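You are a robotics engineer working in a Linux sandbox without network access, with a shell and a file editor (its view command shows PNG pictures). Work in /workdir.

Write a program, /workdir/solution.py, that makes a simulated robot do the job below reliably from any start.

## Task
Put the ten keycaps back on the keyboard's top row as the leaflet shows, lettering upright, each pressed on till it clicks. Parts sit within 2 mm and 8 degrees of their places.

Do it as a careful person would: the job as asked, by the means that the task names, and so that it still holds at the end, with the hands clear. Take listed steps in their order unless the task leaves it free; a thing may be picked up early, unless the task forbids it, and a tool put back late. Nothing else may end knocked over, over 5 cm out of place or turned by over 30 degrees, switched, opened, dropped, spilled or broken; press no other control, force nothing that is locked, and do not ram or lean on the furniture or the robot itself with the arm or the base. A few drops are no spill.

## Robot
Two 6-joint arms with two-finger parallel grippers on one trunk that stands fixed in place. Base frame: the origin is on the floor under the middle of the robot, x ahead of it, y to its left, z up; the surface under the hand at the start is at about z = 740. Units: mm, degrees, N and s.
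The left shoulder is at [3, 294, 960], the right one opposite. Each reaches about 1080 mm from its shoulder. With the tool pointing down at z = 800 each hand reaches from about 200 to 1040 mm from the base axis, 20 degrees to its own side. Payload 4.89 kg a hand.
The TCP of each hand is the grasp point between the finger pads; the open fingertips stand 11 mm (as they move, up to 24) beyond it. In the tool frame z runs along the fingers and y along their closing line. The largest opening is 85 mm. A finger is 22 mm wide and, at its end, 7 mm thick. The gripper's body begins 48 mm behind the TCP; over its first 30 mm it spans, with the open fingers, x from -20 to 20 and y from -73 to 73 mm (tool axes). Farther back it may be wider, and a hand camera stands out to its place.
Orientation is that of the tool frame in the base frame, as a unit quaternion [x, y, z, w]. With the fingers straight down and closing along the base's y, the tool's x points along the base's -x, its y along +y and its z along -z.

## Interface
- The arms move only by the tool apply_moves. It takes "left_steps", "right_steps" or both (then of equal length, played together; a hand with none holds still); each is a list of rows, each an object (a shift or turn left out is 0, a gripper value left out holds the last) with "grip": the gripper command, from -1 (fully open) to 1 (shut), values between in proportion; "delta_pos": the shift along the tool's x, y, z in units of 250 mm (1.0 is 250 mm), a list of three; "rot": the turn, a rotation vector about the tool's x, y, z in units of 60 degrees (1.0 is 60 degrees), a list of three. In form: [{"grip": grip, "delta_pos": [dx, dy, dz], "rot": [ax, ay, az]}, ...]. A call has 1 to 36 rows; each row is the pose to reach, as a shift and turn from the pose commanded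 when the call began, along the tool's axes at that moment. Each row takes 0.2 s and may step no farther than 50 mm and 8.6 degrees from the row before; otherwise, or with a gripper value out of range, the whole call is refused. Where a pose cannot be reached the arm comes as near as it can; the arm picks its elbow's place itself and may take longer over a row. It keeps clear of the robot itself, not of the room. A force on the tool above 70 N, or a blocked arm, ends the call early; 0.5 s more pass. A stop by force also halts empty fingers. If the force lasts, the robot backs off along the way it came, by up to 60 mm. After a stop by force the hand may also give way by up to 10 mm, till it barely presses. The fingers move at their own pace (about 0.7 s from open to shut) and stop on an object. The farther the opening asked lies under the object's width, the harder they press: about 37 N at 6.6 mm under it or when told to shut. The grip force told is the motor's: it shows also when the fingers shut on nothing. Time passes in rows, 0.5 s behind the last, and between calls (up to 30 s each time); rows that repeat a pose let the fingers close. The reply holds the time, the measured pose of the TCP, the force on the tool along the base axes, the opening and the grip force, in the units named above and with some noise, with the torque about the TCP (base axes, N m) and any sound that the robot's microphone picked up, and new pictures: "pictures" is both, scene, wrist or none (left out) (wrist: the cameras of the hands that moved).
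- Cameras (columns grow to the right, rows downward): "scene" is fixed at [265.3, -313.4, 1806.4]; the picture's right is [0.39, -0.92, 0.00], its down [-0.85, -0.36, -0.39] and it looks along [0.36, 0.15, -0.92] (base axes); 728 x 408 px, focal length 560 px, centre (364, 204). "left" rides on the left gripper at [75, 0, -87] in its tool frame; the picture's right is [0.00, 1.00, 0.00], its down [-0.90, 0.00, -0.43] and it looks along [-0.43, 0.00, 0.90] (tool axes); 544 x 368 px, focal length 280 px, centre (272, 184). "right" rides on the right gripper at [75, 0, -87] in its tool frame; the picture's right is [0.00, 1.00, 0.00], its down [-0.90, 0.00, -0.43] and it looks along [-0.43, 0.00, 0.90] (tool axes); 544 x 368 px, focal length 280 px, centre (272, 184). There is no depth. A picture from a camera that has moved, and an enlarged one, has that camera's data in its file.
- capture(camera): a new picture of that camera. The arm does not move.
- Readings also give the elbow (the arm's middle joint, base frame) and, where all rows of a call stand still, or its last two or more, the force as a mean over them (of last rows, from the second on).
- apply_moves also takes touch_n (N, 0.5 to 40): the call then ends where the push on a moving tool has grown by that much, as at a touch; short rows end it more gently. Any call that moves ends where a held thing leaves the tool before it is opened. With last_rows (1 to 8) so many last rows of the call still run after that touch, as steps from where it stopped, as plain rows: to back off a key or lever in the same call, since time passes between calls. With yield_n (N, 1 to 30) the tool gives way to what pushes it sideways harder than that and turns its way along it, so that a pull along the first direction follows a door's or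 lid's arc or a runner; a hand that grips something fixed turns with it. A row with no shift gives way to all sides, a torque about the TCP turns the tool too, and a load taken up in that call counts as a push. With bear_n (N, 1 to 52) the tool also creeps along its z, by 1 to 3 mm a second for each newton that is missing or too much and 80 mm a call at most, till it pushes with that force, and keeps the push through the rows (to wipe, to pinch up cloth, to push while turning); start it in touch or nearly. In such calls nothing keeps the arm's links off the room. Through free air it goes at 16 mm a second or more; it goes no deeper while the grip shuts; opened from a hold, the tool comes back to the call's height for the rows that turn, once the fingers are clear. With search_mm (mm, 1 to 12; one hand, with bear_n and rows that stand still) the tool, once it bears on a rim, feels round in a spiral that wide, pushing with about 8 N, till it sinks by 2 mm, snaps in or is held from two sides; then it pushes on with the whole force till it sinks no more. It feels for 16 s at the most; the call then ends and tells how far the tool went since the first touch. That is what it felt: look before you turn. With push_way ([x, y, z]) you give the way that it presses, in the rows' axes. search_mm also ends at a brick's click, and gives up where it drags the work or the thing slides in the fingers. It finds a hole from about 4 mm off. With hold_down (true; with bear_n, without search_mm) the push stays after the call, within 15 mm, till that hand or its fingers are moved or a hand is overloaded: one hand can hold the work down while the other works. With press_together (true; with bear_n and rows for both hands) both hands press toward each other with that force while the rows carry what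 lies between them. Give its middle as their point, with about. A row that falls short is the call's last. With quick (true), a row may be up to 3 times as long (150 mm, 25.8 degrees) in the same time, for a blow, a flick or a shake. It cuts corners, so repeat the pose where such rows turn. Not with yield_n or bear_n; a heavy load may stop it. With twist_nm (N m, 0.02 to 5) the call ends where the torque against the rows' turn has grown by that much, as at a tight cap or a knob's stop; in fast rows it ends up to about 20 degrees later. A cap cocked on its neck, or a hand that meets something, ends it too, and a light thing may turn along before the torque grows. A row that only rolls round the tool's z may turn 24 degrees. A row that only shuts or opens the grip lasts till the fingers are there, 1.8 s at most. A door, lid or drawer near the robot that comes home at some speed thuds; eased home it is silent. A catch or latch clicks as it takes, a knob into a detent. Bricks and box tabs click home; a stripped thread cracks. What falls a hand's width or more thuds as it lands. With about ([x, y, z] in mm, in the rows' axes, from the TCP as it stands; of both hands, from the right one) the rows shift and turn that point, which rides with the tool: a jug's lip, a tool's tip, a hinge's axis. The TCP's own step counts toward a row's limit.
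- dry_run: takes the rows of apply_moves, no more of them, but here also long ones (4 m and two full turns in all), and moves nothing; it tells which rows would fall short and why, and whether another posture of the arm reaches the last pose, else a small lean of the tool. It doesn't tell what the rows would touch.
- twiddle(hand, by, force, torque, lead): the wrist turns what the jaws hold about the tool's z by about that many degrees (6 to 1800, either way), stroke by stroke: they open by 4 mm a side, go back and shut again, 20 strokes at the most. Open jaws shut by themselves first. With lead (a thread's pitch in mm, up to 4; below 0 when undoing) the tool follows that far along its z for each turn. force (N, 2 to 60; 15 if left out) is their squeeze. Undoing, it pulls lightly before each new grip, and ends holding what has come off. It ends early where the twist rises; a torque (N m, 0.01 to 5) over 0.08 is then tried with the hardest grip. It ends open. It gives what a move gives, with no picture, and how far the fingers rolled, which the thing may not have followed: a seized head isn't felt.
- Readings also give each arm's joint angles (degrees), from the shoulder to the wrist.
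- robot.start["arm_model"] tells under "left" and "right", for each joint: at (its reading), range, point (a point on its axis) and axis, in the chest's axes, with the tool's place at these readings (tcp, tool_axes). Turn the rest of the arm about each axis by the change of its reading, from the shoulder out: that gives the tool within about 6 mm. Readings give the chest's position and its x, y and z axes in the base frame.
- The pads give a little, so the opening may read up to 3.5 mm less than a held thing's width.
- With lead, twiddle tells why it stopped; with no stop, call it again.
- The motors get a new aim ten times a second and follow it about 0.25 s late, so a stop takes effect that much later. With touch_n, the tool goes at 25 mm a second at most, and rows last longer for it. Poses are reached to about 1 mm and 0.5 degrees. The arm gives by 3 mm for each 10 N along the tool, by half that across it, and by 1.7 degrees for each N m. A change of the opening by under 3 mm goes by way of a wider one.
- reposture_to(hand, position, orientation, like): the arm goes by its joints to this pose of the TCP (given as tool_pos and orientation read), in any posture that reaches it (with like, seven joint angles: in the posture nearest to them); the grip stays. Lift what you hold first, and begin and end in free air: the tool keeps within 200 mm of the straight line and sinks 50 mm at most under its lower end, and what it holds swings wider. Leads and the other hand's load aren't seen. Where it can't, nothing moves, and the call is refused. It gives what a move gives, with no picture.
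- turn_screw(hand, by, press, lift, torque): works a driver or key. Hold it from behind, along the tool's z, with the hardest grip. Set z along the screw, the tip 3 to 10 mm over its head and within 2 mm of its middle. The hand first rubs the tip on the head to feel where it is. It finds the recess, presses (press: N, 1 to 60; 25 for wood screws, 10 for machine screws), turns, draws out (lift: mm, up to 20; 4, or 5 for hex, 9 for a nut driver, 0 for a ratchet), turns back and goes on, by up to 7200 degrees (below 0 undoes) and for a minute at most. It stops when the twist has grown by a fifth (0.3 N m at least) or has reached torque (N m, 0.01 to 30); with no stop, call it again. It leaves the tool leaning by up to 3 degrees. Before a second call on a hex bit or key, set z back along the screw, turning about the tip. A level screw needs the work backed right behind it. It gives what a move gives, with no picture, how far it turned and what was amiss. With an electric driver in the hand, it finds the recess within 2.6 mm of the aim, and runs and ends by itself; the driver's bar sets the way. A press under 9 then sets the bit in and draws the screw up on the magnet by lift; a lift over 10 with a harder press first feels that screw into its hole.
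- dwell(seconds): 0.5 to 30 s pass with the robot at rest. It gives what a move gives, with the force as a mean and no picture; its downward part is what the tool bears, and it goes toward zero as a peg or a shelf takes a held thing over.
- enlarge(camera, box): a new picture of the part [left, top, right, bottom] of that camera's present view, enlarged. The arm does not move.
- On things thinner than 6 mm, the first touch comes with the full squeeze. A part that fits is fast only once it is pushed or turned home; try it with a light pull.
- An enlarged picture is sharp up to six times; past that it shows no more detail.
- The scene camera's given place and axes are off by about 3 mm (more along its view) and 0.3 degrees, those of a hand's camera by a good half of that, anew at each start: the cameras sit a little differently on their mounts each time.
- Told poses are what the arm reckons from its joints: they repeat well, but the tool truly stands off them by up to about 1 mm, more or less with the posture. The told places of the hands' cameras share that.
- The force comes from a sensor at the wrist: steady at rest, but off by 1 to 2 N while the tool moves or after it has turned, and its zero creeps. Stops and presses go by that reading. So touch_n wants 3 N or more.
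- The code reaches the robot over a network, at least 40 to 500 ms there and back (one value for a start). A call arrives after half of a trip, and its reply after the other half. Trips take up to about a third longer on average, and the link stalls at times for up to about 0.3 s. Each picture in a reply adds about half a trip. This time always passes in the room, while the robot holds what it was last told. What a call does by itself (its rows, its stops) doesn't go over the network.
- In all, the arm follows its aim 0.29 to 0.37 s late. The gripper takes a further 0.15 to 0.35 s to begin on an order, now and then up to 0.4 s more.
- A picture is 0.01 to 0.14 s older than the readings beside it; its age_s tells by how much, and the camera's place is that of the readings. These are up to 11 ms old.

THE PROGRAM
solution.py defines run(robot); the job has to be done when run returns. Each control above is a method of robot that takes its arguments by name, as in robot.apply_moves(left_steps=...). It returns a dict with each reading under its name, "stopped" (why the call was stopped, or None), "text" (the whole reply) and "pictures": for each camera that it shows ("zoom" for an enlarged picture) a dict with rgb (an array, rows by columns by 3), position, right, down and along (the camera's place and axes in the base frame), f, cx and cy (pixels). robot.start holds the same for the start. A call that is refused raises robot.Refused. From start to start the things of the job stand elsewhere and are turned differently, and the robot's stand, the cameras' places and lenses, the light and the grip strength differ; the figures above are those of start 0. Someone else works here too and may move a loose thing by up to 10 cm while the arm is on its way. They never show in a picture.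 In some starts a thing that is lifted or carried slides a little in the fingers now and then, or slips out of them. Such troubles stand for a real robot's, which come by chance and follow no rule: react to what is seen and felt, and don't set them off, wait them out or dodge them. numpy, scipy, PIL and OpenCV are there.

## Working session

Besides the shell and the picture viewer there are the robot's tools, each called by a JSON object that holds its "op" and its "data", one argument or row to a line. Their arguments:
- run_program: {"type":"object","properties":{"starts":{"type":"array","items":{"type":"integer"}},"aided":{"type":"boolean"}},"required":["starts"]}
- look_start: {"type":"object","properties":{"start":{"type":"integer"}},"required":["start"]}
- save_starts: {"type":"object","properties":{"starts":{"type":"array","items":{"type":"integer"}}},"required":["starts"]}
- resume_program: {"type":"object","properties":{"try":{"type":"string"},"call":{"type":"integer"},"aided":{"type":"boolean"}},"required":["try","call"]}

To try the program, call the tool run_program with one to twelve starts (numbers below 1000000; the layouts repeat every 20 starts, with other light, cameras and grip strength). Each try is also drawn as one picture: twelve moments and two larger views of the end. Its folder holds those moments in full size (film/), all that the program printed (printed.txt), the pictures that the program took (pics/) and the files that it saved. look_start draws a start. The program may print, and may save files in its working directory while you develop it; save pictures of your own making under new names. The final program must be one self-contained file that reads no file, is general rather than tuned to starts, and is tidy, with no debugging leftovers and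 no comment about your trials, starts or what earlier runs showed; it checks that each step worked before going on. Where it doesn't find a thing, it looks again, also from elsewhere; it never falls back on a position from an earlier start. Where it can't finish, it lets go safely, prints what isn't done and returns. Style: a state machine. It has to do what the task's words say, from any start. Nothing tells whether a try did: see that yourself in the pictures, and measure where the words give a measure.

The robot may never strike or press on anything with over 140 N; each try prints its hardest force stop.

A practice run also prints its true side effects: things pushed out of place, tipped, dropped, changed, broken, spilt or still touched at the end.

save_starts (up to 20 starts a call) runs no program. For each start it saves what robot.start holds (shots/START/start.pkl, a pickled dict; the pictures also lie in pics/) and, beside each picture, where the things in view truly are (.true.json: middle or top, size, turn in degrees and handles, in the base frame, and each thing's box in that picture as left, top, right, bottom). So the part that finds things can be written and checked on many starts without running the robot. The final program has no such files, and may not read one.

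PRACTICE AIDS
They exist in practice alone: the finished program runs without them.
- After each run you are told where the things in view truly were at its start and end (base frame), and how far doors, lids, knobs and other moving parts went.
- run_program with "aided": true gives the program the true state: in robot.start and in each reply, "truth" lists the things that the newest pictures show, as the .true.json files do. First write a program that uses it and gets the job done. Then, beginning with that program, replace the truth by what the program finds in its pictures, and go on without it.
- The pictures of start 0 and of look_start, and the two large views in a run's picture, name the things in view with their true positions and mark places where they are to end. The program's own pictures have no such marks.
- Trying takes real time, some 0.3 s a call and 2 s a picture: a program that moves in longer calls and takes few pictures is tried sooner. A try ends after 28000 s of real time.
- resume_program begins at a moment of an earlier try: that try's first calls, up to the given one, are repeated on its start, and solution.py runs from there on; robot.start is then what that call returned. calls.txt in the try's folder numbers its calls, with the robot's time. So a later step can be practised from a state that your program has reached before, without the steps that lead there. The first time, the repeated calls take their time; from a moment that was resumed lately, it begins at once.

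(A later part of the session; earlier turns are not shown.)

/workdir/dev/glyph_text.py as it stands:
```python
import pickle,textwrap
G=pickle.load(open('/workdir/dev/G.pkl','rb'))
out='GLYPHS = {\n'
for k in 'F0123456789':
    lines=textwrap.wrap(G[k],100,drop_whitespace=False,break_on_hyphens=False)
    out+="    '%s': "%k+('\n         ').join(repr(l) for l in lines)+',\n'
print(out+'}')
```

```bash
cd /workdir && sed -n 800,1250p dev/body.py; cat dev/inject.py; cat dev/harness.py; cat dev/build.sh
```

```text
            for number in WANTED:
                beyond = self.slot(number).to_outer((45 * hand.outward, 0, 0))
                if hand.reaches(*(Pose(at_height(beyond, WORK_Z), downward(self.row.yaw + yaw)) for yaw in (0, 180))):
                    hand.slots.add(number)
            print('DEV', hand.side, sorted(hand.slots), self.row.position.round(2), round(self.row.yaw, 2))
        return State.SURVEY

    def survey(self):
        """Maps the table and reads the caps on it."""
        views, self.number = [], None
        for along, back in [(0, 110), (-270, 110), (-270, -40), (-270, -200), (270, -200), (270, -40), (270, 110)]:
            if not self.go_over(self.beside_keyboard(along, back, SURVEY_Z)):
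                continue
            views.append(self.hand.look())
            for point in self.blobs(views[-1]):
                if set(WANTED) - self.seated - set(self.loose) and not (self.is_known(point) or self.over_keyboard(point)):
                    cap = self.hand.read(level(point, 0))
                    print('DEV   blob', point.round(0), cap and (cap.number, cap.pose.position.round(1), round(cap.pose.yaw), round(cap.match, 3)))
                    if cap and cap.number not in self.seated:
                        self.loose[cap.number] = cap
        if not views:
            raise Interrupted('no hand gets over the table')
        self.map = TableMap(self.row, views)
        cv2.imwrite('map.png', np.uint8(np.clip(np.sqrt(self.map.height) * 20, 0, 255)))  # DEV
        return State.FEEL_TABLE

    def feel_table(self):
        """A light touch on the table tells each hand how high its fingertips are."""
        spot = Pose(self.free_spot(), downward(0))
        for hand in self.hands[::-1]:
            self.use(hand)
            self.travel(spot.at_height(WORK_Z))
            hand.go(spot.at_height(TABLE + FINGERTIP + 14), stride=5.0, touch_n=5)
            if hand.feel(-20 * UP, 4) and abs(hand.tip[2] - TABLE) < 6:
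                print('DEV table', hand.tip[2] - TABLE)
                hand.height_error += hand.tip[2] - TABLE
            hand.rise()
        return State.CHOOSE

    def choose(self):
        """Takes the next cap, and a hand that can grip it."""
        if self.steps > MOST_STEPS:
            return State.FINISH
        waiting = [n for n in WANTED if n not in self.seated and self.attempts[n] < ATTEMPTS]
        if not waiting or self.row_in_doubt:
            return State.INSPECT
        if self.number != waiting[0]:
            self.number, self.presses = waiting[0], 0
            self.misses.clear()
        self.attempts[self.number] += 1
        cap = self.loose.get(self.number)
        if cap is None:
            return State.SEARCH
        hands = self.hands_for(cap.pose.position)
        if self.on_bench(cap):
            hands = self.hands[:1]
        elif self.row.to_inner(cap.pose.position)[1] < 60:     # farther back, no arm reaches across the leaflet
            hands = sorted(hands, key=lambda hand: self.number not in hand.slots)
        for hand in hands:
            self.use(hand)
            if self.plan_grasp(cap):
                return State.APPROACH
        print(f'F{self.number} is out of reach.')
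        return self.lose_cap(cap.pose.position) if cap.number else self.dismiss(cap)

    def dismiss(self, cap):
        self.dismissed.append(cap.pose.position)
        return self.lose_cap(self.last_seen.get(self.number, cap.pose.position))

    def search(self):
        """Looks for the cap's lettering or its outline: near where it was, then all over the table."""
        place = self.last_seen.get(self.number, self.beside_keyboard(0, 0, TABLE))
        along, back, _ = self.row.to_inner(place) - KEYBOARD_MIDDLE
        spots = [(np.clip(along, -330, 330), np.clip(back + 40, -240, 110))]
        spots += sorted(product((-330, -110, 110, 330), (110, -20, -150, -240)),
                        key=lambda spot: apart(spot, (along, back + 40)))
        for spot in spots:
            if not self.go_over(self.beside_keyboard(*spot, SURVEY_Z - 30)):
                continue
            points = sorted(self.blobs(self.hand.look()), key=lambda point: apart(point, place))[:12]
            if spot is spots[0]:
                points.insert(0, at_height(place, self.ground_heights(place) + CAP_HEIGHT))
            outlines = []
            for point in points:
                cap = self.identify(level(point, 0), 20.0, [self.number])
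                print('DEV   blob', point.round(0), cap and (cap.number, cap.pose.position.round(1), round(cap.pose.yaw), round(cap.match, 3), cap.size[1]))
                if cap and cap.number:
                    self.loose[self.number] = cap
                    return State.CHOOSE
                if cap and all(apart(cap.pose.position, other) > 10 for other in self.dismissed):
                    outlines.append(cap)
            if outlines:
                self.loose[self.number] = max(outlines, key=lambda cap: cap.match - apart(cap.pose.position, place) / 500)
                return State.CHOOSE
        print(f'F{self.number} was not found.')
        self.attempts[self.number] = ATTEMPTS
        return State.CHOOSE

    def approach(self):
        """Looks closely at the cap: whether it is still there, is the right one, and how it lies."""
        hand, expected = self.hand, self.loose[self.number]
        place = expected.pose.position
        if expected.number:
            self.travel(Pose(at_height(self.plan.pose.position, max(place[2] + 70, WORK_Z)), downward(self.plan.pose.yaw)))
            plane = expected.pose
        else:       # an outline is true only from straight above
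            rotation = downward(-90 * self.hands_for(place)[0].outward)
            self.travel(Pose(at_height(place - rotation @ hand.mount.position, place[2] + 80), rotation))
            plane = level(place - 10 * UP, 0)
        cap = self.identify(plane, 15.0, set(SLOT) - self.seated)
        print('DEV   cap', cap and (cap.number, cap.pose.position.round(1), round(cap.pose.yaw, 1), round(cap.pose.tilt, 1), round(cap.match, 3), cap.size[1], expected.pose.offset_to(cap.pose).round(1)))
        if cap is None:
            return self.lose_cap(place) if expected.number else self.dismiss(expected)
        if cap.number not in (None, self.number):
            self.loose[cap.number] = cap
            return self.lose_cap(self.last_seen.get(self.number, place))
        self.loose[self.number] = cap
        if cap.number and self.in_place(cap, self.slot(self.number)) and self.presses < 2:
            self.target = level(at_height(cap.pose.position, SEATED_Z), self.row.yaw)
            return State.PRESS
        if cap.number != expected.number or self.on_bench(cap) != self.on_bench(expected):
            return State.CHOOSE
        return State.GRASP if self.plan_grasp(cap) else State.CHOOSE

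    def grasp(self):
        """Feels down around the cap, grips it and tries whether it comes up freely."""
        hand, cap, plan = self.hand, self.loose[self.number], self.plan
        if abs(hand.gap - plan.opening) > 1:
            hand.set_gap(plan.opening)
        self.travel(plan.pose.at_height(max(hand.pose.position[2], WORK_Z)))
        over = plan.pose.shifted((cap.size[2] + 2) * UP)
        hand.go(over, stride=5.0, touch_n=6)
        if hand.feel(plan.pose.position - over.position, 4):
            hand.follow([hand.pose.shifted(1.2 * UP)])
        depth = cap.corners()[:, 2].max() - hand.pose.to_outer((FINGER_HALF, 0, FINGERTIP))[2]
        print('DEV   depth', round(depth, 1), 'tip', hand.tip.round(1), round(hand.pose.yaw), round(180 - hand.pose.tilt), hand.reply[f'{hand.side}_wrist_force'])
        if depth >= LEAST_GRIP_DEPTH:
            hand.set_gap(HOLD)
            print('DEV   gap', hand.gap, hand.reply[f'{hand.side}_grasp_force'], hand.reply[f'{hand.side}_wrist_force'])
        held = replace(cap, pose=hand.pose.inverse() @ cap.pose)
        if not hand.holds_cap or hand.feel(4 * UP, 5):
            self.let_go()
            self.misses[plan.crosswise] += 1
            return self.dismiss(cap) if cap.number is None and sum(self.misses.values()) >= 3 else State.CHOOSE
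        del self.loose[self.number]
        self.held, self.pushes, self.presses = held, 0, 0
        self.misses.clear()
        if self.on_bench(cap):
            return State.ROLL
        square = cap.number and not plan.crosswise and held.pose.tilt > 170 and depth >= 5
        return State.CARRY if square and self.number in hand.slots else State.SET_DOWN

    def carry(self):
        """Brings the cap over its stem, and finds its place from a seated cap that it doesn't hide."""
        hand, slot = self.hand, self.slot(self.number)
        self.skim(slot @ self.held.pose.inverse())
        if not self.measure_held():
            return State.SET_DOWN
        toward_camera = self.row.rotation[:, 0] @ hand.pose.rotation[:, 0]
        steps = {n: SLOT[n] - SLOT[self.number] for n in self.seated}
        reference = min((n for n in steps if not -35 < steps[n] * toward_camera < 0), key=lambda n: abs(steps[n]))
        self.target = slot
        if abs(steps[reference]) < 60:
            neighbour = hand.read(self.slot(reference), 6.0, [reference])
            if neighbour is None or not self.slot(reference).near(neighbour.pose, 8, 8):
                self.row_in_doubt = True
                return State.SET_DOWN
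            print('DEV   neighbour', reference, self.slot(reference).offset_to(neighbour.pose).round(2))
            self.target = slot.shifted(neighbour.pose.position - self.slot(reference).position)
        return State.SEAT

    def seat(self):
        """Lines the cap up over its stem and pushes till it clicks."""
        hand = self.hand
        over = self.target.shifted((CAP_HEIGHT + 3) * UP)
        hand.go(over @ self.held.pose.inverse(), stride=5.0)
        if not self.measure_held():
            return State.SET_DOWN
        hand.go(over @ self.held.pose.inverse())
        # Fingers that overhang a seated cap would wedge on it: they only leave the cap on its stem.
        overhang = any(abs(SLOT[n] - SLOT[self.number] - self.target.to_inner(hand.tip)[0]) < 21 for n in self.seated)
        hand.clicked = False
        hand.feel(-(CAP_HEIGHT + (0.5 if overhang else 12)) * UP, 10)
        print('DEV   pushed', self.target.offset_to(hand.pose @ self.held.pose).round(2), hand.clicked, overhang)
        self.home = hand.clicked
        self.pushes += 1
        if self.home or overhang or not hand.holds_cap or self.pushes >= 3:
            self.let_go()
            return State.VERIFY
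        return State.CARRY

    def verify(self):
        """Looks whether the cap stands on its stem."""
        cap = self.hand.read(self.target, 9.0, [self.number], tilt=6.0)
        if cap is None:
            return self.lose_cap(self.target.position)
        print('DEV   verify', self.target.offset_to(cap.pose).round(2), self.home)
        self.loose[self.number] = cap
        if not self.in_place(cap, self.target):
            return State.CHOOSE
        if not self.home:
            return State.PRESS if self.presses < 2 else State.CHOOSE
        del self.loose[self.number]
        self.seated.add(self.number)
        print(f'F{self.number} is seated.')
        return State.CHOOSE

    def press(self):
        """Presses a cap that stands on its stem home with the shut fingertips."""
        hand = self.hand
        self.presses += 1
        over = fingertips_at(self.target.position + 9 * UP, downward(self.row.yaw + 90))
        self.travel(over.at_height(WORK_Z))
        hand.set_gap(SHUT)
        hand.go(over, stride=5.0, touch_n=6)
        hand.clicked = False
        hand.feel(-19 * UP, 10)
        self.home = hand.clicked or hand.tip[2] < SEATED_Z + 1.5
        print('DEV   pressed', hand.tip.round(2), hand.clicked)
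        hand.rise()
        hand.set_gap(READY)
        return State.VERIFY

    def set_down(self):
        """Lays the held cap on a free spot that both hands reach, for a new grip."""
        hand = self.hand
        self.bench = self.free_spot()
        self.skim(Pose(self.bench, downward(90 if hand.pose.yaw > 0 else -90)))
        hand.feel(-40 * UP, 4)
        pose = hand.pose @ self.held.pose
        self.loose[self.number] = replace(self.held, pose=level(at_height(pose.position, TABLE + self.held.size[2]), pose.yaw))
        self.let_go()
        return State.CHOOSE

    def roll(self):
        """Turns the held cap onto its next face and lays it down again."""
        hand = self.hand
        place = at_height(self.bench, TABLE + 18)
        hand.go(hand.pose.shifted((place[2] - hand.tip[2]) * UP), stride=10.0)
        hand.go(*(fingertips_at(place, downward(90, lean)) for lean in np.linspace(ROLL_FROM, ROLL_TO, 13)), stride=10.0)
        hand.feel(-16 * UP, 4)
        print('DEV   rolled', hand.tip.round(1), hand.gap)
        self.loose[self.number] = replace(self.held, pose=level(at_height(hand.tip, TABLE + self.held.size[2]), 0))
        self.let_go()
        hand.go(Pose(at_height(hand.tip, WORK_Z), downward(90)))
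        return State.CHOOSE

    def recover(self):
        """Backs away upward after a stop, and goes on from what the hand still holds."""
        hand = self.hand
        place = hand.tip
        hand.go(hand.pose.shifted(10 * UP), stride=5.0)
        if self.held and hand.holds_cap:
            return State.SET_DOWN
        hand.rise()
        hand.set_gap(READY)
        if self.held:
            print(f'F{self.number} has slipped out of the fingers.')
            self.held = None
            hand.look()  # DEV
            self.lose_cap(place)
        return State.CHOOSE if self.map else State.FIND_ROW

    def inspect(self):
        """Reads the whole row; caps that don't sit as they should are taken up again."""
        found = {}
        for first in (1, 5, 9):
            if self.go_over(at_height(self.slot(first + 1).position, WORK_Z + 30)):
                found.update({n: self.hand.read(self.slot(n), 9.0, [n], tilt=3.0) for n in range(first, first + 4) if n in self.seated})
        if not all(found.get(n) and self.slot(n).near(found[n].pose, 7, 8) for n in FIXED):
            self.row_in_doubt = True
            return State.FIND_ROW
        self.row_in_doubt = False
        drift = np.median([cap.pose.position - self.slot(n).position for n, cap in found.items() if cap], axis=0)
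        self.row = self.row.shifted(at_height(drift, 0))
        print('DEV   drift', drift.round(2))
        for number in self.seated - set(FIXED):
            cap, slot = found.get(number), self.slot(number)
            print('DEV   inspect', number, cap and slot.offset_to(cap.pose).round(1))
            if not (cap and self.in_place(cap, slot) and cap.pose.position[2] < SEATED_Z + drift[2] + 2):
                self.seated.remove(number)
                self.loose[number] = cap or Cap(number, slot)
        missing = set(WANTED) - self.seated
        if any(self.attempts[n] < ATTEMPTS for n in missing):
            return State.CHOOSE
        if missing and not self.retried:
            self.retried, self.dismissed = True, []
            self.attempts.clear()
            return State.CHOOSE
        return State.FINISH

    def finish(self):
        for hand in sorted(self.hands, key=lambda hand: hand is not self.hand):
            self.park(hand)
        return State.DONE


def run(robot):
    Job(robot).run()


WORDS = 'zero one two three four five six seven eight nine ten'.split()
PLACES = ['keys', 'lane', 'lane', 'lane', 'slot', 'front', 'back', 'tray', 'caps', 'end']
_skim, _outline = Job.skim, find_outline
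_state = {'drops': Counter(), 'rng': None, 'job': None, 'truth': {}}

def skim_and_drop(job, goal):
    rng, hand = _state['rng'], job.hand
    if _state['drops'][job.number] >= 1 or job.held.number is None or rng.random() > 0.8:
        return _skim(job, goal)
    _state['drops'][job.number] += 1
    kind = rng.choice(PLACES)
    x = {'keys': (rng.uniform(-40, 230), rng.uniform(-110, -25)), 'lane': (rng.uniform(-40, 230), rng.uniform(-25, 8)),
         'slot': (SLOT[job.number] + rng.uniform(-10, 25), rng.uniform(-18, 8)), 'front': (rng.uniform(-40, 230), rng.uniform(-145, -125)),
         'back': (rng.uniform(-40, 230), rng.uniform(18, 35)), 'tray': (95 + rng.choice([-1, 1]) * rng.uniform(175, 215), rng.uniform(-140, -20)),
         'end': (95 + rng.choice([-1, 1]) * rng.uniform(150, 172), rng.uniform(-120, 10))}.get(kind)
    if x is None:
        near = [job.row.to_inner(c.pose.position)[:2] for c in job.other_caps()]
        near = [p for p in near if p[1] < 0 and abs(p[0] - 95) < 220] or [np.array([95, -200])]
        x = near[rng.integers(len(near))] + rng.uniform(-14, 14, 2)
    p = job.row.to_outer((*x, 0))
    floor = float(job.obstacle_heights(p + grid(15, 15, 5)).max())
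    up = Pose(at_height(p, WORK_Z + 30), downward(90))
    lean = fingertips_at(at_height(p, floor + rng.uniform(18, 34)), downward(90 + rng.uniform(-20, 20), rng.uniform(46, 57)))
    if not hand.reaches(up, lean.shifted(30 * UP), lean):
        return _skim(job, goal)
    job.travel(up)
    hand.go(lean.shifted(30 * UP), lean)
    hand.set_gap(30)
    hand.go(lean.shifted(40 * UP), up)
    hand.look()
    print('INJECT', job.number, kind, np.round(x), '->', describe(job))
    raise Interrupted('injected')

def describe(job):
    t = _state['truth'].get(f'function {WORDS[job.number]} keycap')
    return t and (job.row.to_inner(t['centre']).round().tolist(), 'z', t['centre'][2], 'tilt', t['tilt'], 'yaw', t['yaw'])

def logged_outline(view, around, reach):
    logged_outline.raw = True
    cap = _outline(view, around, reach)
    job = _state['job']
    near = [(apart(t['centre'], cap.pose.position), k, t) for k, t in _state['truth'].items() if 'keycap' in k and 'function' in k]
    d, k, t = min(near, key=lambda r: r[0], default=(99, '', None))
    with open('outlines.pkl', 'ab') as f:
        pickle.dump(dict(view=view, around=around, reach=reach, score=cap.match, contrast=cap.contrast, pos=cap.pose.position, d=d, truth=t, row=job.row, seated=set(job.seated), number=job.number), f)
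    return cap if accept_outline(cap.match, cap.contrast) else None

def accept_outline(score, contrast):
    return score > 0.45 and contrast > 0.25

class Watching(Counting):
    def __getattr__(self, name):
        f = Counting.__getattr__(self, name)
        def call(**k):
            r = f(**k)
            if name in ('capture', 'enlarge'): _state['truth'].update({t['name']: t for t in r.get('truth', [])})
            return r
        return call

_choose = Job.choose
def choose_logged(job):
    if job.number and job.number not in job.seated: print('DEV   truth', describe(job))
    return _choose(job)

def install(job):
    global find_outline
    _state['job'] = job
    _state['rng'] = np.random.default_rng(int(job.robot.start['pictures']['scene']['rgb'].sum()) if 'scene' in job.robot.start['pictures'] else 1)
    Job.skim, Job.choose = skim_and_drop, choose_logged
    find_outline = logged_outline

def run(robot):
    job = Job(Watching(robot))
    install(job)
    job.run()


# ======== DEV harness
import pickle, sys, types, io, os, builtins
np.set_printoptions(suppress=True, legacy='1.25')
_sol = types.ModuleType('sol'); sys.modules['sol'] = _sol
for _n, _c in list(globals().items()):
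    if isinstance(_c, type) and _c.__module__ == __name__:
        _c.__module__ = 'sol'; setattr(_sol, _n, _c)


def print(*a):
    line = ' '.join(map(str, a))
    with open('dev.txt', 'a') as f: f.write(line + '\n')
    if line.startswith(('All', 'Not')): builtins.print(line)


class Counting:
    def __init__(self, robot, calls=0):
        self._r, self.calls, self.Refused, self.start = robot, calls, robot.Refused, robot.start
        self.last = robot.start

    def __getattr__(self, name):
        f = getattr(self._r, name)
        def call(**k):
            self.calls += 1
            self.last = f(**k)
            return self.last
        return call


_saved = {}
def dev_checkpoint(job, state):
    print('DEV', state.name, job.number, job.hand.side, 't', job.robot.last.get('time_s'), 'call', job.robot.calls)
    class P(pickle.Pickler):
        def persistent_id(self, o):
            if isinstance(o, Counting): return 'robot'
            if isinstance(o, np.ndarray) and o.nbytes > 200000:
                key = f'a{id(o)}'
                if key not in _saved:
                    _saved[key] = o
                    np.savez_compressed(f'ck_{key}.npz', a=o.astype(np.float32) if o.dtype == np.float64 else o)
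                return key
    with open('checkpoints.pkl', 'ab') as f:
        b = io.BytesIO(); P(b).dump((job, state)); pickle.dump((job.robot.calls, state.name, b.getvalue()), f)


def dev_restore(robot, run_name, call, name=None):
    d = f'/workdir/runs/{run_name}/'
    f = open(d + 'checkpoints.pkl', 'rb'); found = None
    while True:
        try: c, n, b = pickle.load(f)
        except EOFError: break
        if c == call and (name is None or n == name) and found is None: found = b
    counting = Counting(robot, call) if robot is not None else None
    class U(pickle.Unpickler):
        def persistent_load(self, k):
            return counting if k == 'robot' else np.load(d + f'ck_{k}.npz')['a']
    return U(io.BytesIO(found)).load()


def run(robot):
    Job(Counting(robot)).run()
#!/bin/bash
# usage: build.sh [experiment.py]
cd /workdir
( cat dev/head.py; python3 dev/glyph_text.py; cat dev/body.py dev/harness.py; [ -n "$1" ] && cat "$1" ) > solution.py
python3 -m py_compile solution.py && wc -l solution.py
```

View /workdir/start0/pics/000_scene.png

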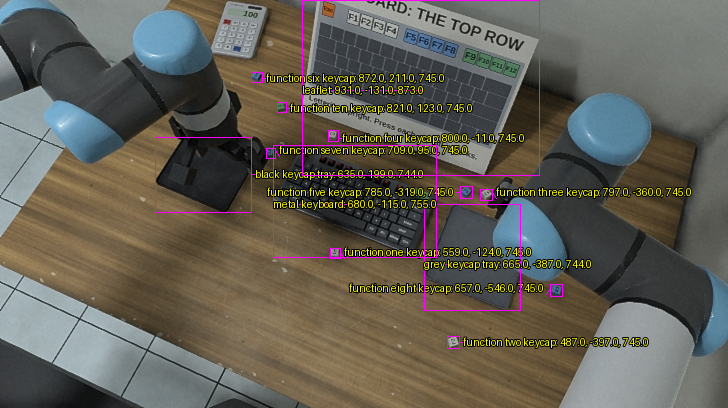

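```bash
cd /workdir && cat dev/ed.py dev/sum.py dev/log.sh dev/case.sh dev/load.py dev/t13.py; ls runs | tail -20; grep -c . runs/021_start1/dev.txt; grep INJECT runs/021_start*/dev.txt
```

```text
def edit(pairs, path='/workdir/dev/body.py'):
    s = open(path).read()
    for a, b in pairs:
        assert s.count(a) == 1, (s.count(a), a)
        s = s.replace(a, b)
    open(path, 'w').write(s)
"""One line for each run: the states that are out of the ordinary."""
import sys,glob,re
from collections import Counter
for pre in sys.argv[1:]:
  for d in sorted(glob.glob(f'/workdir/runs/{pre}*'), key=lambda d:(d.split('/')[-1][:3], int(d.split('start')[-1].split('_')[0]))):
    L=open(d+'/dev.txt').read().splitlines()
    st=[m.groups() for l in L if (m:=re.match(r'DEV ([A-Z_]+) (\w+) (\w+) t',l))]
    odd=' '.join(f'{s}{n}' for s,n,h in st if s in('SEARCH','PRESS','SET_DOWN','ROLL','RECOVER'))
    c=Counter(s for s,n,h in st)
    print(d.split('/')[-1], 'grasps',c['GRASP'],'seats',c['SEAT'],'insp',c['INSPECT'],'|',odd,'|',L[-1][:60])
    for l in L:
        if not l.startswith('DEV') and 'seated.' not in l and 'injected' not in l and 'has slipped' not in l: print('      ',l.replace('; the commanded pose is now the measured one','')[:150])
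#!/bin/bash
sed 's/np.float64//g; s/array//g; s/stopped in row \([0-9]*\) ([a-z]* hand): the force on the tool changed.*tool got/TOUCH\1/; s/; the commanded pose is now the measured one//; s/^DEV //' /workdir/runs/$1*/dev.txt | cut -c1-${2:-170}
#!/bin/bash
# case.sh RUN N [lines]
/workdir/dev/log.sh $1 ${4:-150} | sed -n "/^INJECT $2 /,\$p" | grep -vE "blob.*None$|^CHOOSE|injected|^RECOVER|slipped|^APPROACH|^GRASP" | sed 's/  */ /g' | awk '!(/grasps/ && last ~ /cap \(/ && 0) {print; last=$0}' | head -${3:-24}
"""Offline access to the solution's classes, the checkpoints and the pictures of a run."""
import json, glob, pickle, os, subprocess
import numpy as np, cv2
from PIL import Image
src = open('/workdir/dev/head.py').read() + subprocess.check_output(['python3', '/workdir/dev/glyph_text.py'], text=True) + open('/workdir/dev/body.py').read() + open('/workdir/dev/harness.py').read()
exec(compile(src, 'sol_src', 'exec'))

def picture(path):
    d = json.load(open(path + '.json'))
    d['rgb'] = np.array(Image.open(path + '.png').convert('RGB'))
    return d

def checkpoints(run_name):
    f = open(f'/workdir/runs/{run_name}/checkpoints.pkl', 'rb'); out = []
    while True:
        try: out.append(pickle.load(f)[:2])
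        except EOFError: return out

def mont(ims, cols, out, scale=1):
    ims = [Image.fromarray(np.ascontiguousarray(i)) if isinstance(i, np.ndarray) else i for i in ims]
    if scale != 1: ims = [i.resize((int(i.width * scale), int(i.height * scale)), Image.LANCZOS) for i in ims]
    w = max(i.width for i in ims); h = max(i.height for i in ims)
    im = Image.new('RGB', (w * cols, h * ((len(ims) + cols - 1) // cols)))
    for k, i in enumerate(ims): im.paste(i, ((k % cols) * w, (k // cols) * h))
    im.save(out)
import builtins; print = builtins.print
import sys; sys.path.insert(0,'/workdir/dev')
from load import *
def recs(pattern):
    out=[]
    for p in sorted(glob.glob(pattern)):
        f=open(p,'rb')
        while True:
            try: out.append(dict(pickle.load(f),run=p.split('/')[-2]))
            except EOFError: break
    return out
if __name__=='__main__':
    R=recs(f'/workdir/runs/{sys.argv[1]}*/outlines.pkl')
    T=[r for r in R if r['d']<5]; F=[r for r in R if r['d']>14]
    print(len(R),len(T),len(F))
    for name,L in (('true',T),('false',F)):
        for close in (0,1):
            M=[r for r in L if (r['view'].pose.position[2]<1000)==close]
            if M: print(name,'close' if close else 'far',len(M),'score',np.percentile([r['score'] for r in M],[0,2,10,50,90,98,100]).round(2),'contrast',np.percentile([r['contrast'] for r in M],[0,2,10,50,90,98,100]).round(2))
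    def show(L,k):
        seen=[];ims=[]
        for r in L:
            if any(np.linalg.norm(r['pos']-p)<5 for p in seen): continue
            seen.append(r['pos']); v=r['view']
            im=v.sample(v.rgb,level(r['pos'],-90).to_outer(grid(24,24,0.3))).copy()
            cv2.putText(im,f"{r['score']:.2f} c{r['contrast']:.2f} z{v.pose.position[2]:.0f}",(3,14),0,0.45,(255,255,0),1); ims.append(im)
            if len(ims)==k: break
        return ims
    mont(show(sorted([r for r in F if r['contrast']>0.15],key=lambda r:-r['score']),16)+show(sorted(T,key=lambda r:r['score']),8),8,'/workdir/v/a.png')
014_start2
015_start2
016_start13
016_start18
016_start7
016_start9
017_start13
017_start18
017_start2
017_start3
017_start9
018_start0
018_start1
019_start13
019_start2
019_start3
019_start9
020_start9
021_start1
021_start7
1862
runs/021_start1/dev.txt:INJECT 10 front [ -19. -127.] -> ([-57.0, -137.0, -22.0], 'z', 748.0, 'tilt', 97, 'yaw', 82.0)
runs/021_start1/dev.txt:INJECT 9 lane [112. -10.] -> ([130.0, -16.0, -7.0], 'z', 763.0, 'tilt', 94, 'yaw', -96.0)
runs/021_start1/dev.txt:INJECT 7 end [ 250. -109.] -> ([271.0, -87.0, -21.0], 'z', 749.0, 'tilt', 94, 'yaw', 67.0)
runs/021_start1/dev.txt:INJECT 6 caps [ 115. -156.] -> ([93.0, -165.0, -22.0], 'z', 748.0, 'tilt', 97, 'yaw', 92.0)
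runs/021_start1/dev.txt:INJECT 5 keys [224. -28.] -> ([384.0, 47.0, -25.0], 'z', 745.0, 'tilt', 0, 'yaw', -34.0)
runs/021_start1/dev.txt:INJECT 4 lane [204. -15.] -> ([204.0, -16.0, -8.0], 'z', 762.0, 'tilt', 97, 'yaw', 1.0)
runs/021_start1/dev.txt:INJECT 2 back [44. 33.] -> ([56.0, 30.0, -25.0], 'z', 745.0, 'tilt', 0, 'yaw', 47.0)
runs/021_start7/dev.txt:INJECT 10 caps [ 203. -271.] -> ([181.0, -268.0, -22.0], 'z', 748.0, 'tilt', 97, 'yaw', -17.0)
runs/021_start7/dev.txt:INJECT 7 slot [130.   6.] -> ([61.0, 69.0, -21.0], 'z', 749.0, 'tilt', 94, 'yaw', -63.0)
runs/021_start7/dev.txt:INJECT 6 lane [160. -24.] -> ([169.0, -15.0, -7.0], 'z', 763.0, 'tilt', 94, 'yaw', 93.0)
runs/021_start7/dev.txt:INJECT 5 caps [ 203. -258.] -> ([194.0, -246.0, -25.0], 'z', 745.0, 'tilt', 180, 'yaw', -143.0)
runs/021_start7/dev.txt:INJECT 4 end [247. -23.] -> ([277.0, 33.0, -22.0], 'z', 748.0, 'tilt', 97, 'yaw', -8.0)
runs/021_start7/dev.txt:INJECT 3 back [-1. 30.] -> ([10.0, 35.0, -25.0], 'z', 745.0, 'tilt', 0, 'yaw', -15.0)
runs/021_start7/dev.txt:INJECT 2 caps [ 102. -190.] -> ([107.0, -185.0, -25.0], 'z', 745.0, 'tilt', 0, 'yaw', 143.0)
runs/021_start7/dev.txt:INJECT 1 slot [15. -1.] -> ([-0.0, 49.0, -25.0], 'z', 745.0, 'tilt', 180, 'yaw', 90.0)
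```

```bash
cd /workdir && python3 dev/sum.py 021; for n in 10 9 7; do echo == $n; dev/case.sh 021_start1 $n 30; done
```

```text
021_start1 grasps 72 seats 7 insp 2 | RECOVER10 SEARCH10 SEARCH10 SEARCH10 SEARCH10 SEARCH10 SEARCH10 SEARCH10 RECOVER9 SEARCH9 SET_DOWN9 SEARCH9 SEARCH9 SEARCH9 SEARCH9 SEARCH9 RECOVER7 SEARCH7 SEARCH7 SEARCH7 SEARCH7 SEARCH7 SEARCH7 SEARCH7 RECOVER6 SEARCH6 SET_DOWN6 ROLL6 RECOVER5 SEARCH5 SET_DOWN5 ROLL5 ROLL5 SET_DOWN5 RECOVER4 SEARCH4 SET_DOWN4 SEARCH4 SEARCH4 SEARCH4 SEARCH4 SEARCH4 SEARCH4 RECOVER2 SEARCH2 SEARCH10 SEARCH10 ROLL10 ROLL10 SEARCH10 ROLL10 SEARCH10 SEARCH10 SET_DOWN9 SEARCH7 SEARCH7 SEARCH7 SEARCH7 SEARCH7 SEARCH7 SEARCH7 PRESS4 | Not done: F2, F7, F10 not seated.
       INJECT 10 front [ -19. -127.] -> ([-57.0, -137.0, -22.0], 'z', 748.0, 'tilt', 97, 'yaw', 82.0)
       INJECT 9 lane [112. -10.] -> ([130.0, -16.0, -7.0], 'z', 763.0, 'tilt', 94, 'yaw', -96.0)
       INJECT 7 end [ 250. -109.] -> ([271.0, -87.0, -21.0], 'z', 749.0, 'tilt', 94, 'yaw', 67.0)
       INJECT 6 caps [ 115. -156.] -> ([93.0, -165.0, -22.0], 'z', 748.0, 'tilt', 97, 'yaw', 92.0)
       INJECT 5 keys [224. -28.] -> ([384.0, 47.0, -25.0], 'z', 745.0, 'tilt', 0, 'yaw', -34.0)
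       INJECT 4 lane [204. -15.] -> ([204.0, -16.0, -8.0], 'z', 762.0, 'tilt', 97, 'yaw', 1.0)
       INJECT 2 back [44. 33.] -> ([56.0, 30.0, -25.0], 'z', 745.0, 'tilt', 0, 'yaw', 47.0)
021_start7 grasps 39 seats 10 insp 1 | RECOVER10 SEARCH10 SET_DOWN10 ROLL10 ROLL10 ROLL10 RECOVER7 SEARCH7 SET_DOWN7 ROLL7 ROLL7 ROLL7 RECOVER6 SEARCH6 SET_DOWN6 ROLL6 ROLL6 RECOVER5 SEARCH5 SET_DOWN5 ROLL5 ROLL5 RECOVER4 SEARCH4 SET_DOWN4 ROLL4 ROLL4 ROLL4 SET_DOWN3 RECOVER3 SEARCH3 PRESS3 RECOVER2 SEARCH2 RECOVER1 SEARCH1 SET_DOWN1 ROLL1 ROLL1 RECOVER1 SEARCH1 | All ten keycaps are seated.
       INJECT 10 caps [ 203. -271.] -> ([181.0, -268.0, -22.0], 'z', 748.0, 'tilt', 97, 'yaw', -17.0)
       INJECT 7 slot [130.   6.] -> ([61.0, 69.0, -21.0], 'z', 749.0, 'tilt', 94, 'yaw', -63.0)
       INJECT 6 lane [160. -24.] -> ([169.0, -15.0, -7.0], 'z', 763.0, 'tilt', 94, 'yaw', 93.0)
       INJECT 5 caps [ 203. -258.] -> ([194.0, -246.0, -25.0], 'z', 745.0, 'tilt', 180, 'yaw', -143.0)
       INJECT 4 end [247. -23.] -> ([277.0, 33.0, -22.0], 'z', 748.0, 'tilt', 97, 'yaw', -8.0)
       INJECT 3 back [-1. 30.] -> ([10.0, 35.0, -25.0], 'z', 745.0, 'tilt', 0, 'yaw', -15.0)
       INJECT 2 caps [ 102. -190.] -> ([107.0, -185.0, -25.0], 'z', 745.0, 'tilt', 0, 'yaw', 143.0)
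       INJECT 1 slot [15. -1.] -> ([-0.0, 49.0, -25.0], 'z', 745.0, 'tilt', 180, 'yaw', 90.0)
       ROLL was interrupted: stopped in row 14 (left hand): the held thing left the tool
== 10
INJECT 10 front [ -19. -127.] -> ([-57.0, -137.0, -22.0], 'z', 748.0, 'tilt', 97, 'yaw', 82.0)
 truth ([-57.0, -137.0, -22.0], 'z', 748.0, 'tilt', 97, 'yaw', 82.0)
SEARCH 10 left t None call 117
 blob [497. 186. 750.] (None, ([496.8, 187.1, 758. ]), 172, 1.0, 10.0)
 blob [631. 65. 775.] (None, ([635.4, 58.6, 772. ]), 108, 0.451, 20.5)
 blob [631. -16. 775.] (None, ([635.9, -26.6, 772. ]), 108, 0.468, 20.5)
 truth ([-57.0, -137.0, -22.0], 'z', 748.0, 'tilt', 97, 'yaw', 82.0)
 grasps [(82, 0, 32.2), (82, 0, 33.2), (-98, 0, 33.2), (82, 0, 33.8), (-98, 0, 33.8)]
 cap (None, ([495.9, 186.8, 758. ]), 172.0, 0.0, 0.996, 13.0, ([0.8, 0.4, 0. , 0. , 0. , 0. ]))
 grasps [(82, 0, 32.2), (82, 0, 33.2), (-98, 0, 33.2), (82, 0, 33.8), (-98, 0, 33.8)]
 depth -13.1 tip [496.2 186.7 771.1] 82 0 [-0.4, -0.1, 0.3]
 truth ([-57.0, -137.0, -22.0], 'z', 748.0, 'tilt', 97, 'yaw', 82.0)
 grasps [(82, 0, 36.2), (82, 0, 37.2), (-98, 0, 37.2), (82, 0, 37.8), (-98, 0, 37.8)]
 cap (None, ([496.6, 186.3, 758. ]), 172.0, 0.0, 0.991, 13.0, ([-0.8, 0.4, 0. , 0. , 0. , 0. ]))
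 grasps [(82, 0, 36.2), (82, 0, 37.2), (-98, 0, 37.2), (82, 0, 37.8), (-98, 0, 37.8)]
 depth -13.4 tip [496.1 186.2 771.4] 82 0 [-0.1, 0.0, -0.1]
 truth ([-57.0, -137.0, -22.0], 'z', 748.0, 'tilt', 97, 'yaw', 82.0)
 grasps [(82, 0, 40.2), (82, 0, 41.2), (-98, 0, 41.2), (82, 0, 41.8), (-98, 0, 41.8)]
 cap (None, ([496.2, 186.4, 758. ]), 172.0, 0.0, 0.996, 13.0, ([0.4, 0. , 0. , 0. , 0. , 0. ]))
 grasps [(82, 0, 40.2), (82, 0, 41.2), (-98, 0, 41.2), (82, 0, 41.8), (-98, 0, 41.8)]
 depth -13.3 tip [495.4 186.4 771.3] 82 0 [0.0, 0.2, 0.1]
 truth ([-57.0, -137.0, -22.0], 'z', 748.0, 'tilt', 97, 'yaw', 82.0)
SEARCH 10 left t 231.2 call 170
 blob [497. 186. 750.] (None, ([496.4, 187.1, 758. ]), 172, 1.0, 10.0)
 blob [631. 65. 775.] (None, ([635.2, 58.6, 772. ]), 108, 0.466, 20.5)
 blob [631. -16. 775.] (None, ([635.3, -26.8, 772. ]), 108, 0.45, 20.5)
 truth ([-57.0, -137.0, -22.0], 'z', 748.0, 'tilt', 97, 'yaw', 82.0)
 grasps [(18, 0, 9.1), (18, 0, 9.9), (18, 30, 10.5), (18, 30, 12.7), (18, 30, 14.9)]
 cap None
 truth ([-57.0, -137.0, -22.0], 'z', 748.0, 'tilt', 97, 'yaw', 82.0)
== 9
INJECT 9 lane [112. -10.] -> ([130.0, -16.0, -7.0], 'z', 763.0, 'tilt', 94, 'yaw', -96.0)
 truth ([130.0, -16.0, -7.0], 'z', 763.0, 'tilt', 94, 'yaw', -96.0)
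SEARCH 9 left t None call 425
 blob [617. 1. 775.] (None, ([617.6, -0.6, 772. ]), 84, 0.991, 10.0)
 truth ([130.0, -16.0, -7.0], 'z', 763.0, 'tilt', 94, 'yaw', -96.0)
 grasps [(-6, 30, 9.0), (-6, 30, 16.5), (-6, 0, 17.5), (-6, 30, 17.6), (-6, 0, 18.1)]
 cap (None, ([616.5, 0.7, 772. ]), 84.0, 0.0, 0.986, 10.0, ([1.2, 1.2, 0. , 0. , 0. , 0. ]))
 grasps [(-6, 30, 9.9), (-6, 30, 16.5), (-6, 0, 17.5), (-6, 0, 18.1), (-6, 30, 22.0)]
 depth 9.4 tip [628.7 -0.2 768.1] -6 30 [-0.6, 0.7, -0.3]
 gap 18.1 20.8 [0.1, 0.5, -0.3]
SET_DOWN 9 right t 447.0 call 452
 skim [56, 56, 56, 57, 57, 57, 57, 57, 55, 52, 50, 49, 45, 37, 29, 28, 28]
 right 457.5 [442.3 96.3 773.1] [0.1, 0.1, 0.8] 18.1 TOUCH21 None
 truth ([130.0, -16.0, -7.0], 'z', 763.0, 'tilt', 94, 'yaw', -96.0)
 grasps [(90, 32, 9.2)]
 cap None
 truth ([4.0, -190.0, -25.0], 'z', 745.0, 'tilt', 180, 'yaw', 179.0)
SEARCH 9 left t None call 462
 blob [622. 10. 775.] (None, ([625.2, 8.4, 772. ]), 176, 0.474, 15.5)
 blob [620. 27. 775.] (None, ([625.1, 27.8, 772. ]), 176, 0.479, 15.5)
 blob [642. 10. 775.] (None, ([641.9, 9.7, 772. ]), 120, 0.503, 10.0)
 blob [622. -6. 775.] (None, ([625.1, -10.1, 772. ]), 176, 0.45, 15.5)
 blob [642. -6. 775.] (None, ([641.7, -9.8, 772. ]), 116, 0.505, 10.0)
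 blob [641. 51. 775.] (None, ([641.1, 55.3, 772. ]), 120, 0.452, 10.0)
 blob [642. 91. 775.] (None, ([641.6, 112.1, 772. ]), 60, 0.487, 10.0)
 truth ([4.0, -190.0, -25.0], 'z', 745.0, 'tilt', 180, 'yaw', 179.0)
 grasps [(30, 0, 8.4), (30, 0, 10.0), (30, 30, 10.3), (30, 30, 11.6), (30, 30, 13.4)]
 cap (None, ([642.8, 21.8, 772. ]), 60.0, 0.0, 0.486, 10.0, ([ 10. , -6.8, 0. , 0. , 0. , -60. ]))
 grasps [(-30, 0, 8.4), (-30, 0, 10.0), (-30, 30, 10.3), (-30, 30, 11.6), (-30, 30, 13.4)]
 right 509.1 [642.9 21.9 790. ] [0.0, 0.2, 1.0] 26.0 TOUCH21 None
== 7
INJECT 7 end [ 250. -109.] -> ([271.0, -87.0, -21.0], 'z', 749.0, 'tilt', 94, 'yaw', 67.0)
 truth ([271.0, -87.0, -21.0], 'z', 749.0, 'tilt', 94, 'yaw', 67.0)
SEARCH 7 left t None call 694
 blob [ 547. -140. 750.] (None, ([ 547.6, -139.4, 758. ]), 68, 0.996, 13.0)
 blob [ 679. -252. 750.] (None, ([ 678.5, -251.2, 758. ]), 56, 0.928, 20.5)
 blob [633. 132. 775.] (None, ([635.8, 144. , 775. ]), 88, 0.526, 13.0)
 blob [605. 165. 775.] (None, ([598. , 162.1, 788. ]), 88, 0.711, 15.5)
 truth ([271.0, -87.0, -21.0], 'z', 749.0, 'tilt', 94, 'yaw', 67.0)
 grasps [(-22, 0, 21.8), (-22, 0, 32.0), (-22, 0, 33.6)]
 cap (None, ([ 548.1, -140.4, 758. ]), 68.0, 0.0, 0.999, 10.0, ([-0.8, -0.8, 0. , 0. , 0. , 0. ]))
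 grasps [(-22, 0, 21.8), (-22, 0, 32.0), (-22, 0, 33.6)]
 depth -1.8 tip [ 552.6 -142.8 759.8] -22 0 [0.3, 0.0, -0.4]
 truth ([271.0, -87.0, -21.0], 'z', 749.0, 'tilt', 94, 'yaw', 67.0)
 grasps [(-22, 0, 25.8), (-22, 0, 36.0), (-22, 0, 37.6)]
 cap (None, ([ 548. , -140.4, 758. ]), 68.0, 0.0, 0.999, 10.0, ([-0., -0., 0., 0., 0., 0.]))
 grasps [(-22, 0, 25.8), (-22, 0, 36.0), (-22, 0, 37.6)]
 depth -1.9 tip [ 552.7 -142. 759.9] -22 0 [-0.3, -0.5, 0.1]
 truth ([271.0, -87.0, -21.0], 'z', 749.0, 'tilt', 94, 'yaw', 67.0)
 grasps [(-22, 0, 29.8), (-22, 0, 40.0), (-22, 0, 41.6)]
 cap (None, ([ 548. , -140.4, 758. ]), 68.0, 0.0, 0.998, 10.0, ([-0., -0., 0., 0., 0., 0.]))
 grasps [(-22, 0, 29.8), (-22, 0, 40.0), (-22, 0, 41.6)]
 depth -2.5 tip [ 552.4 -142.3 760.5] -22 0 [0.4, 0.0, 0.6]
 truth ([271.0, -87.0, -21.0], 'z', 749.0, 'tilt', 94, 'yaw', 67.0)
SEARCH 7 right t 804.9 call 738
 blob [ 548. -140. 750.] (None, ([ 547.4, -139.5, 758. ]), 68, 0.998, 13.0)
 blob [ 680. -252. 750.] (None, ([ 678.8, -251. , 758. ]), 56, 0.839, 20.5)
 blob [632. 133. 775.] (None, ([635.4, 143.6, 775. ]), 84, 0.526, 13.0)
 blob [606. 164. 775.] (None, ([597.8, 162.2, 788. ]), 88, 0.683, 15.5)
 truth ([271.0, -87.0, -21.0], 'z', 749.0, 'tilt', 94, 'yaw', 67.0)
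 grasps [(-34, 0, 9.5), (-34, 0, 10.5), (-34, 0, 11.1)]
```

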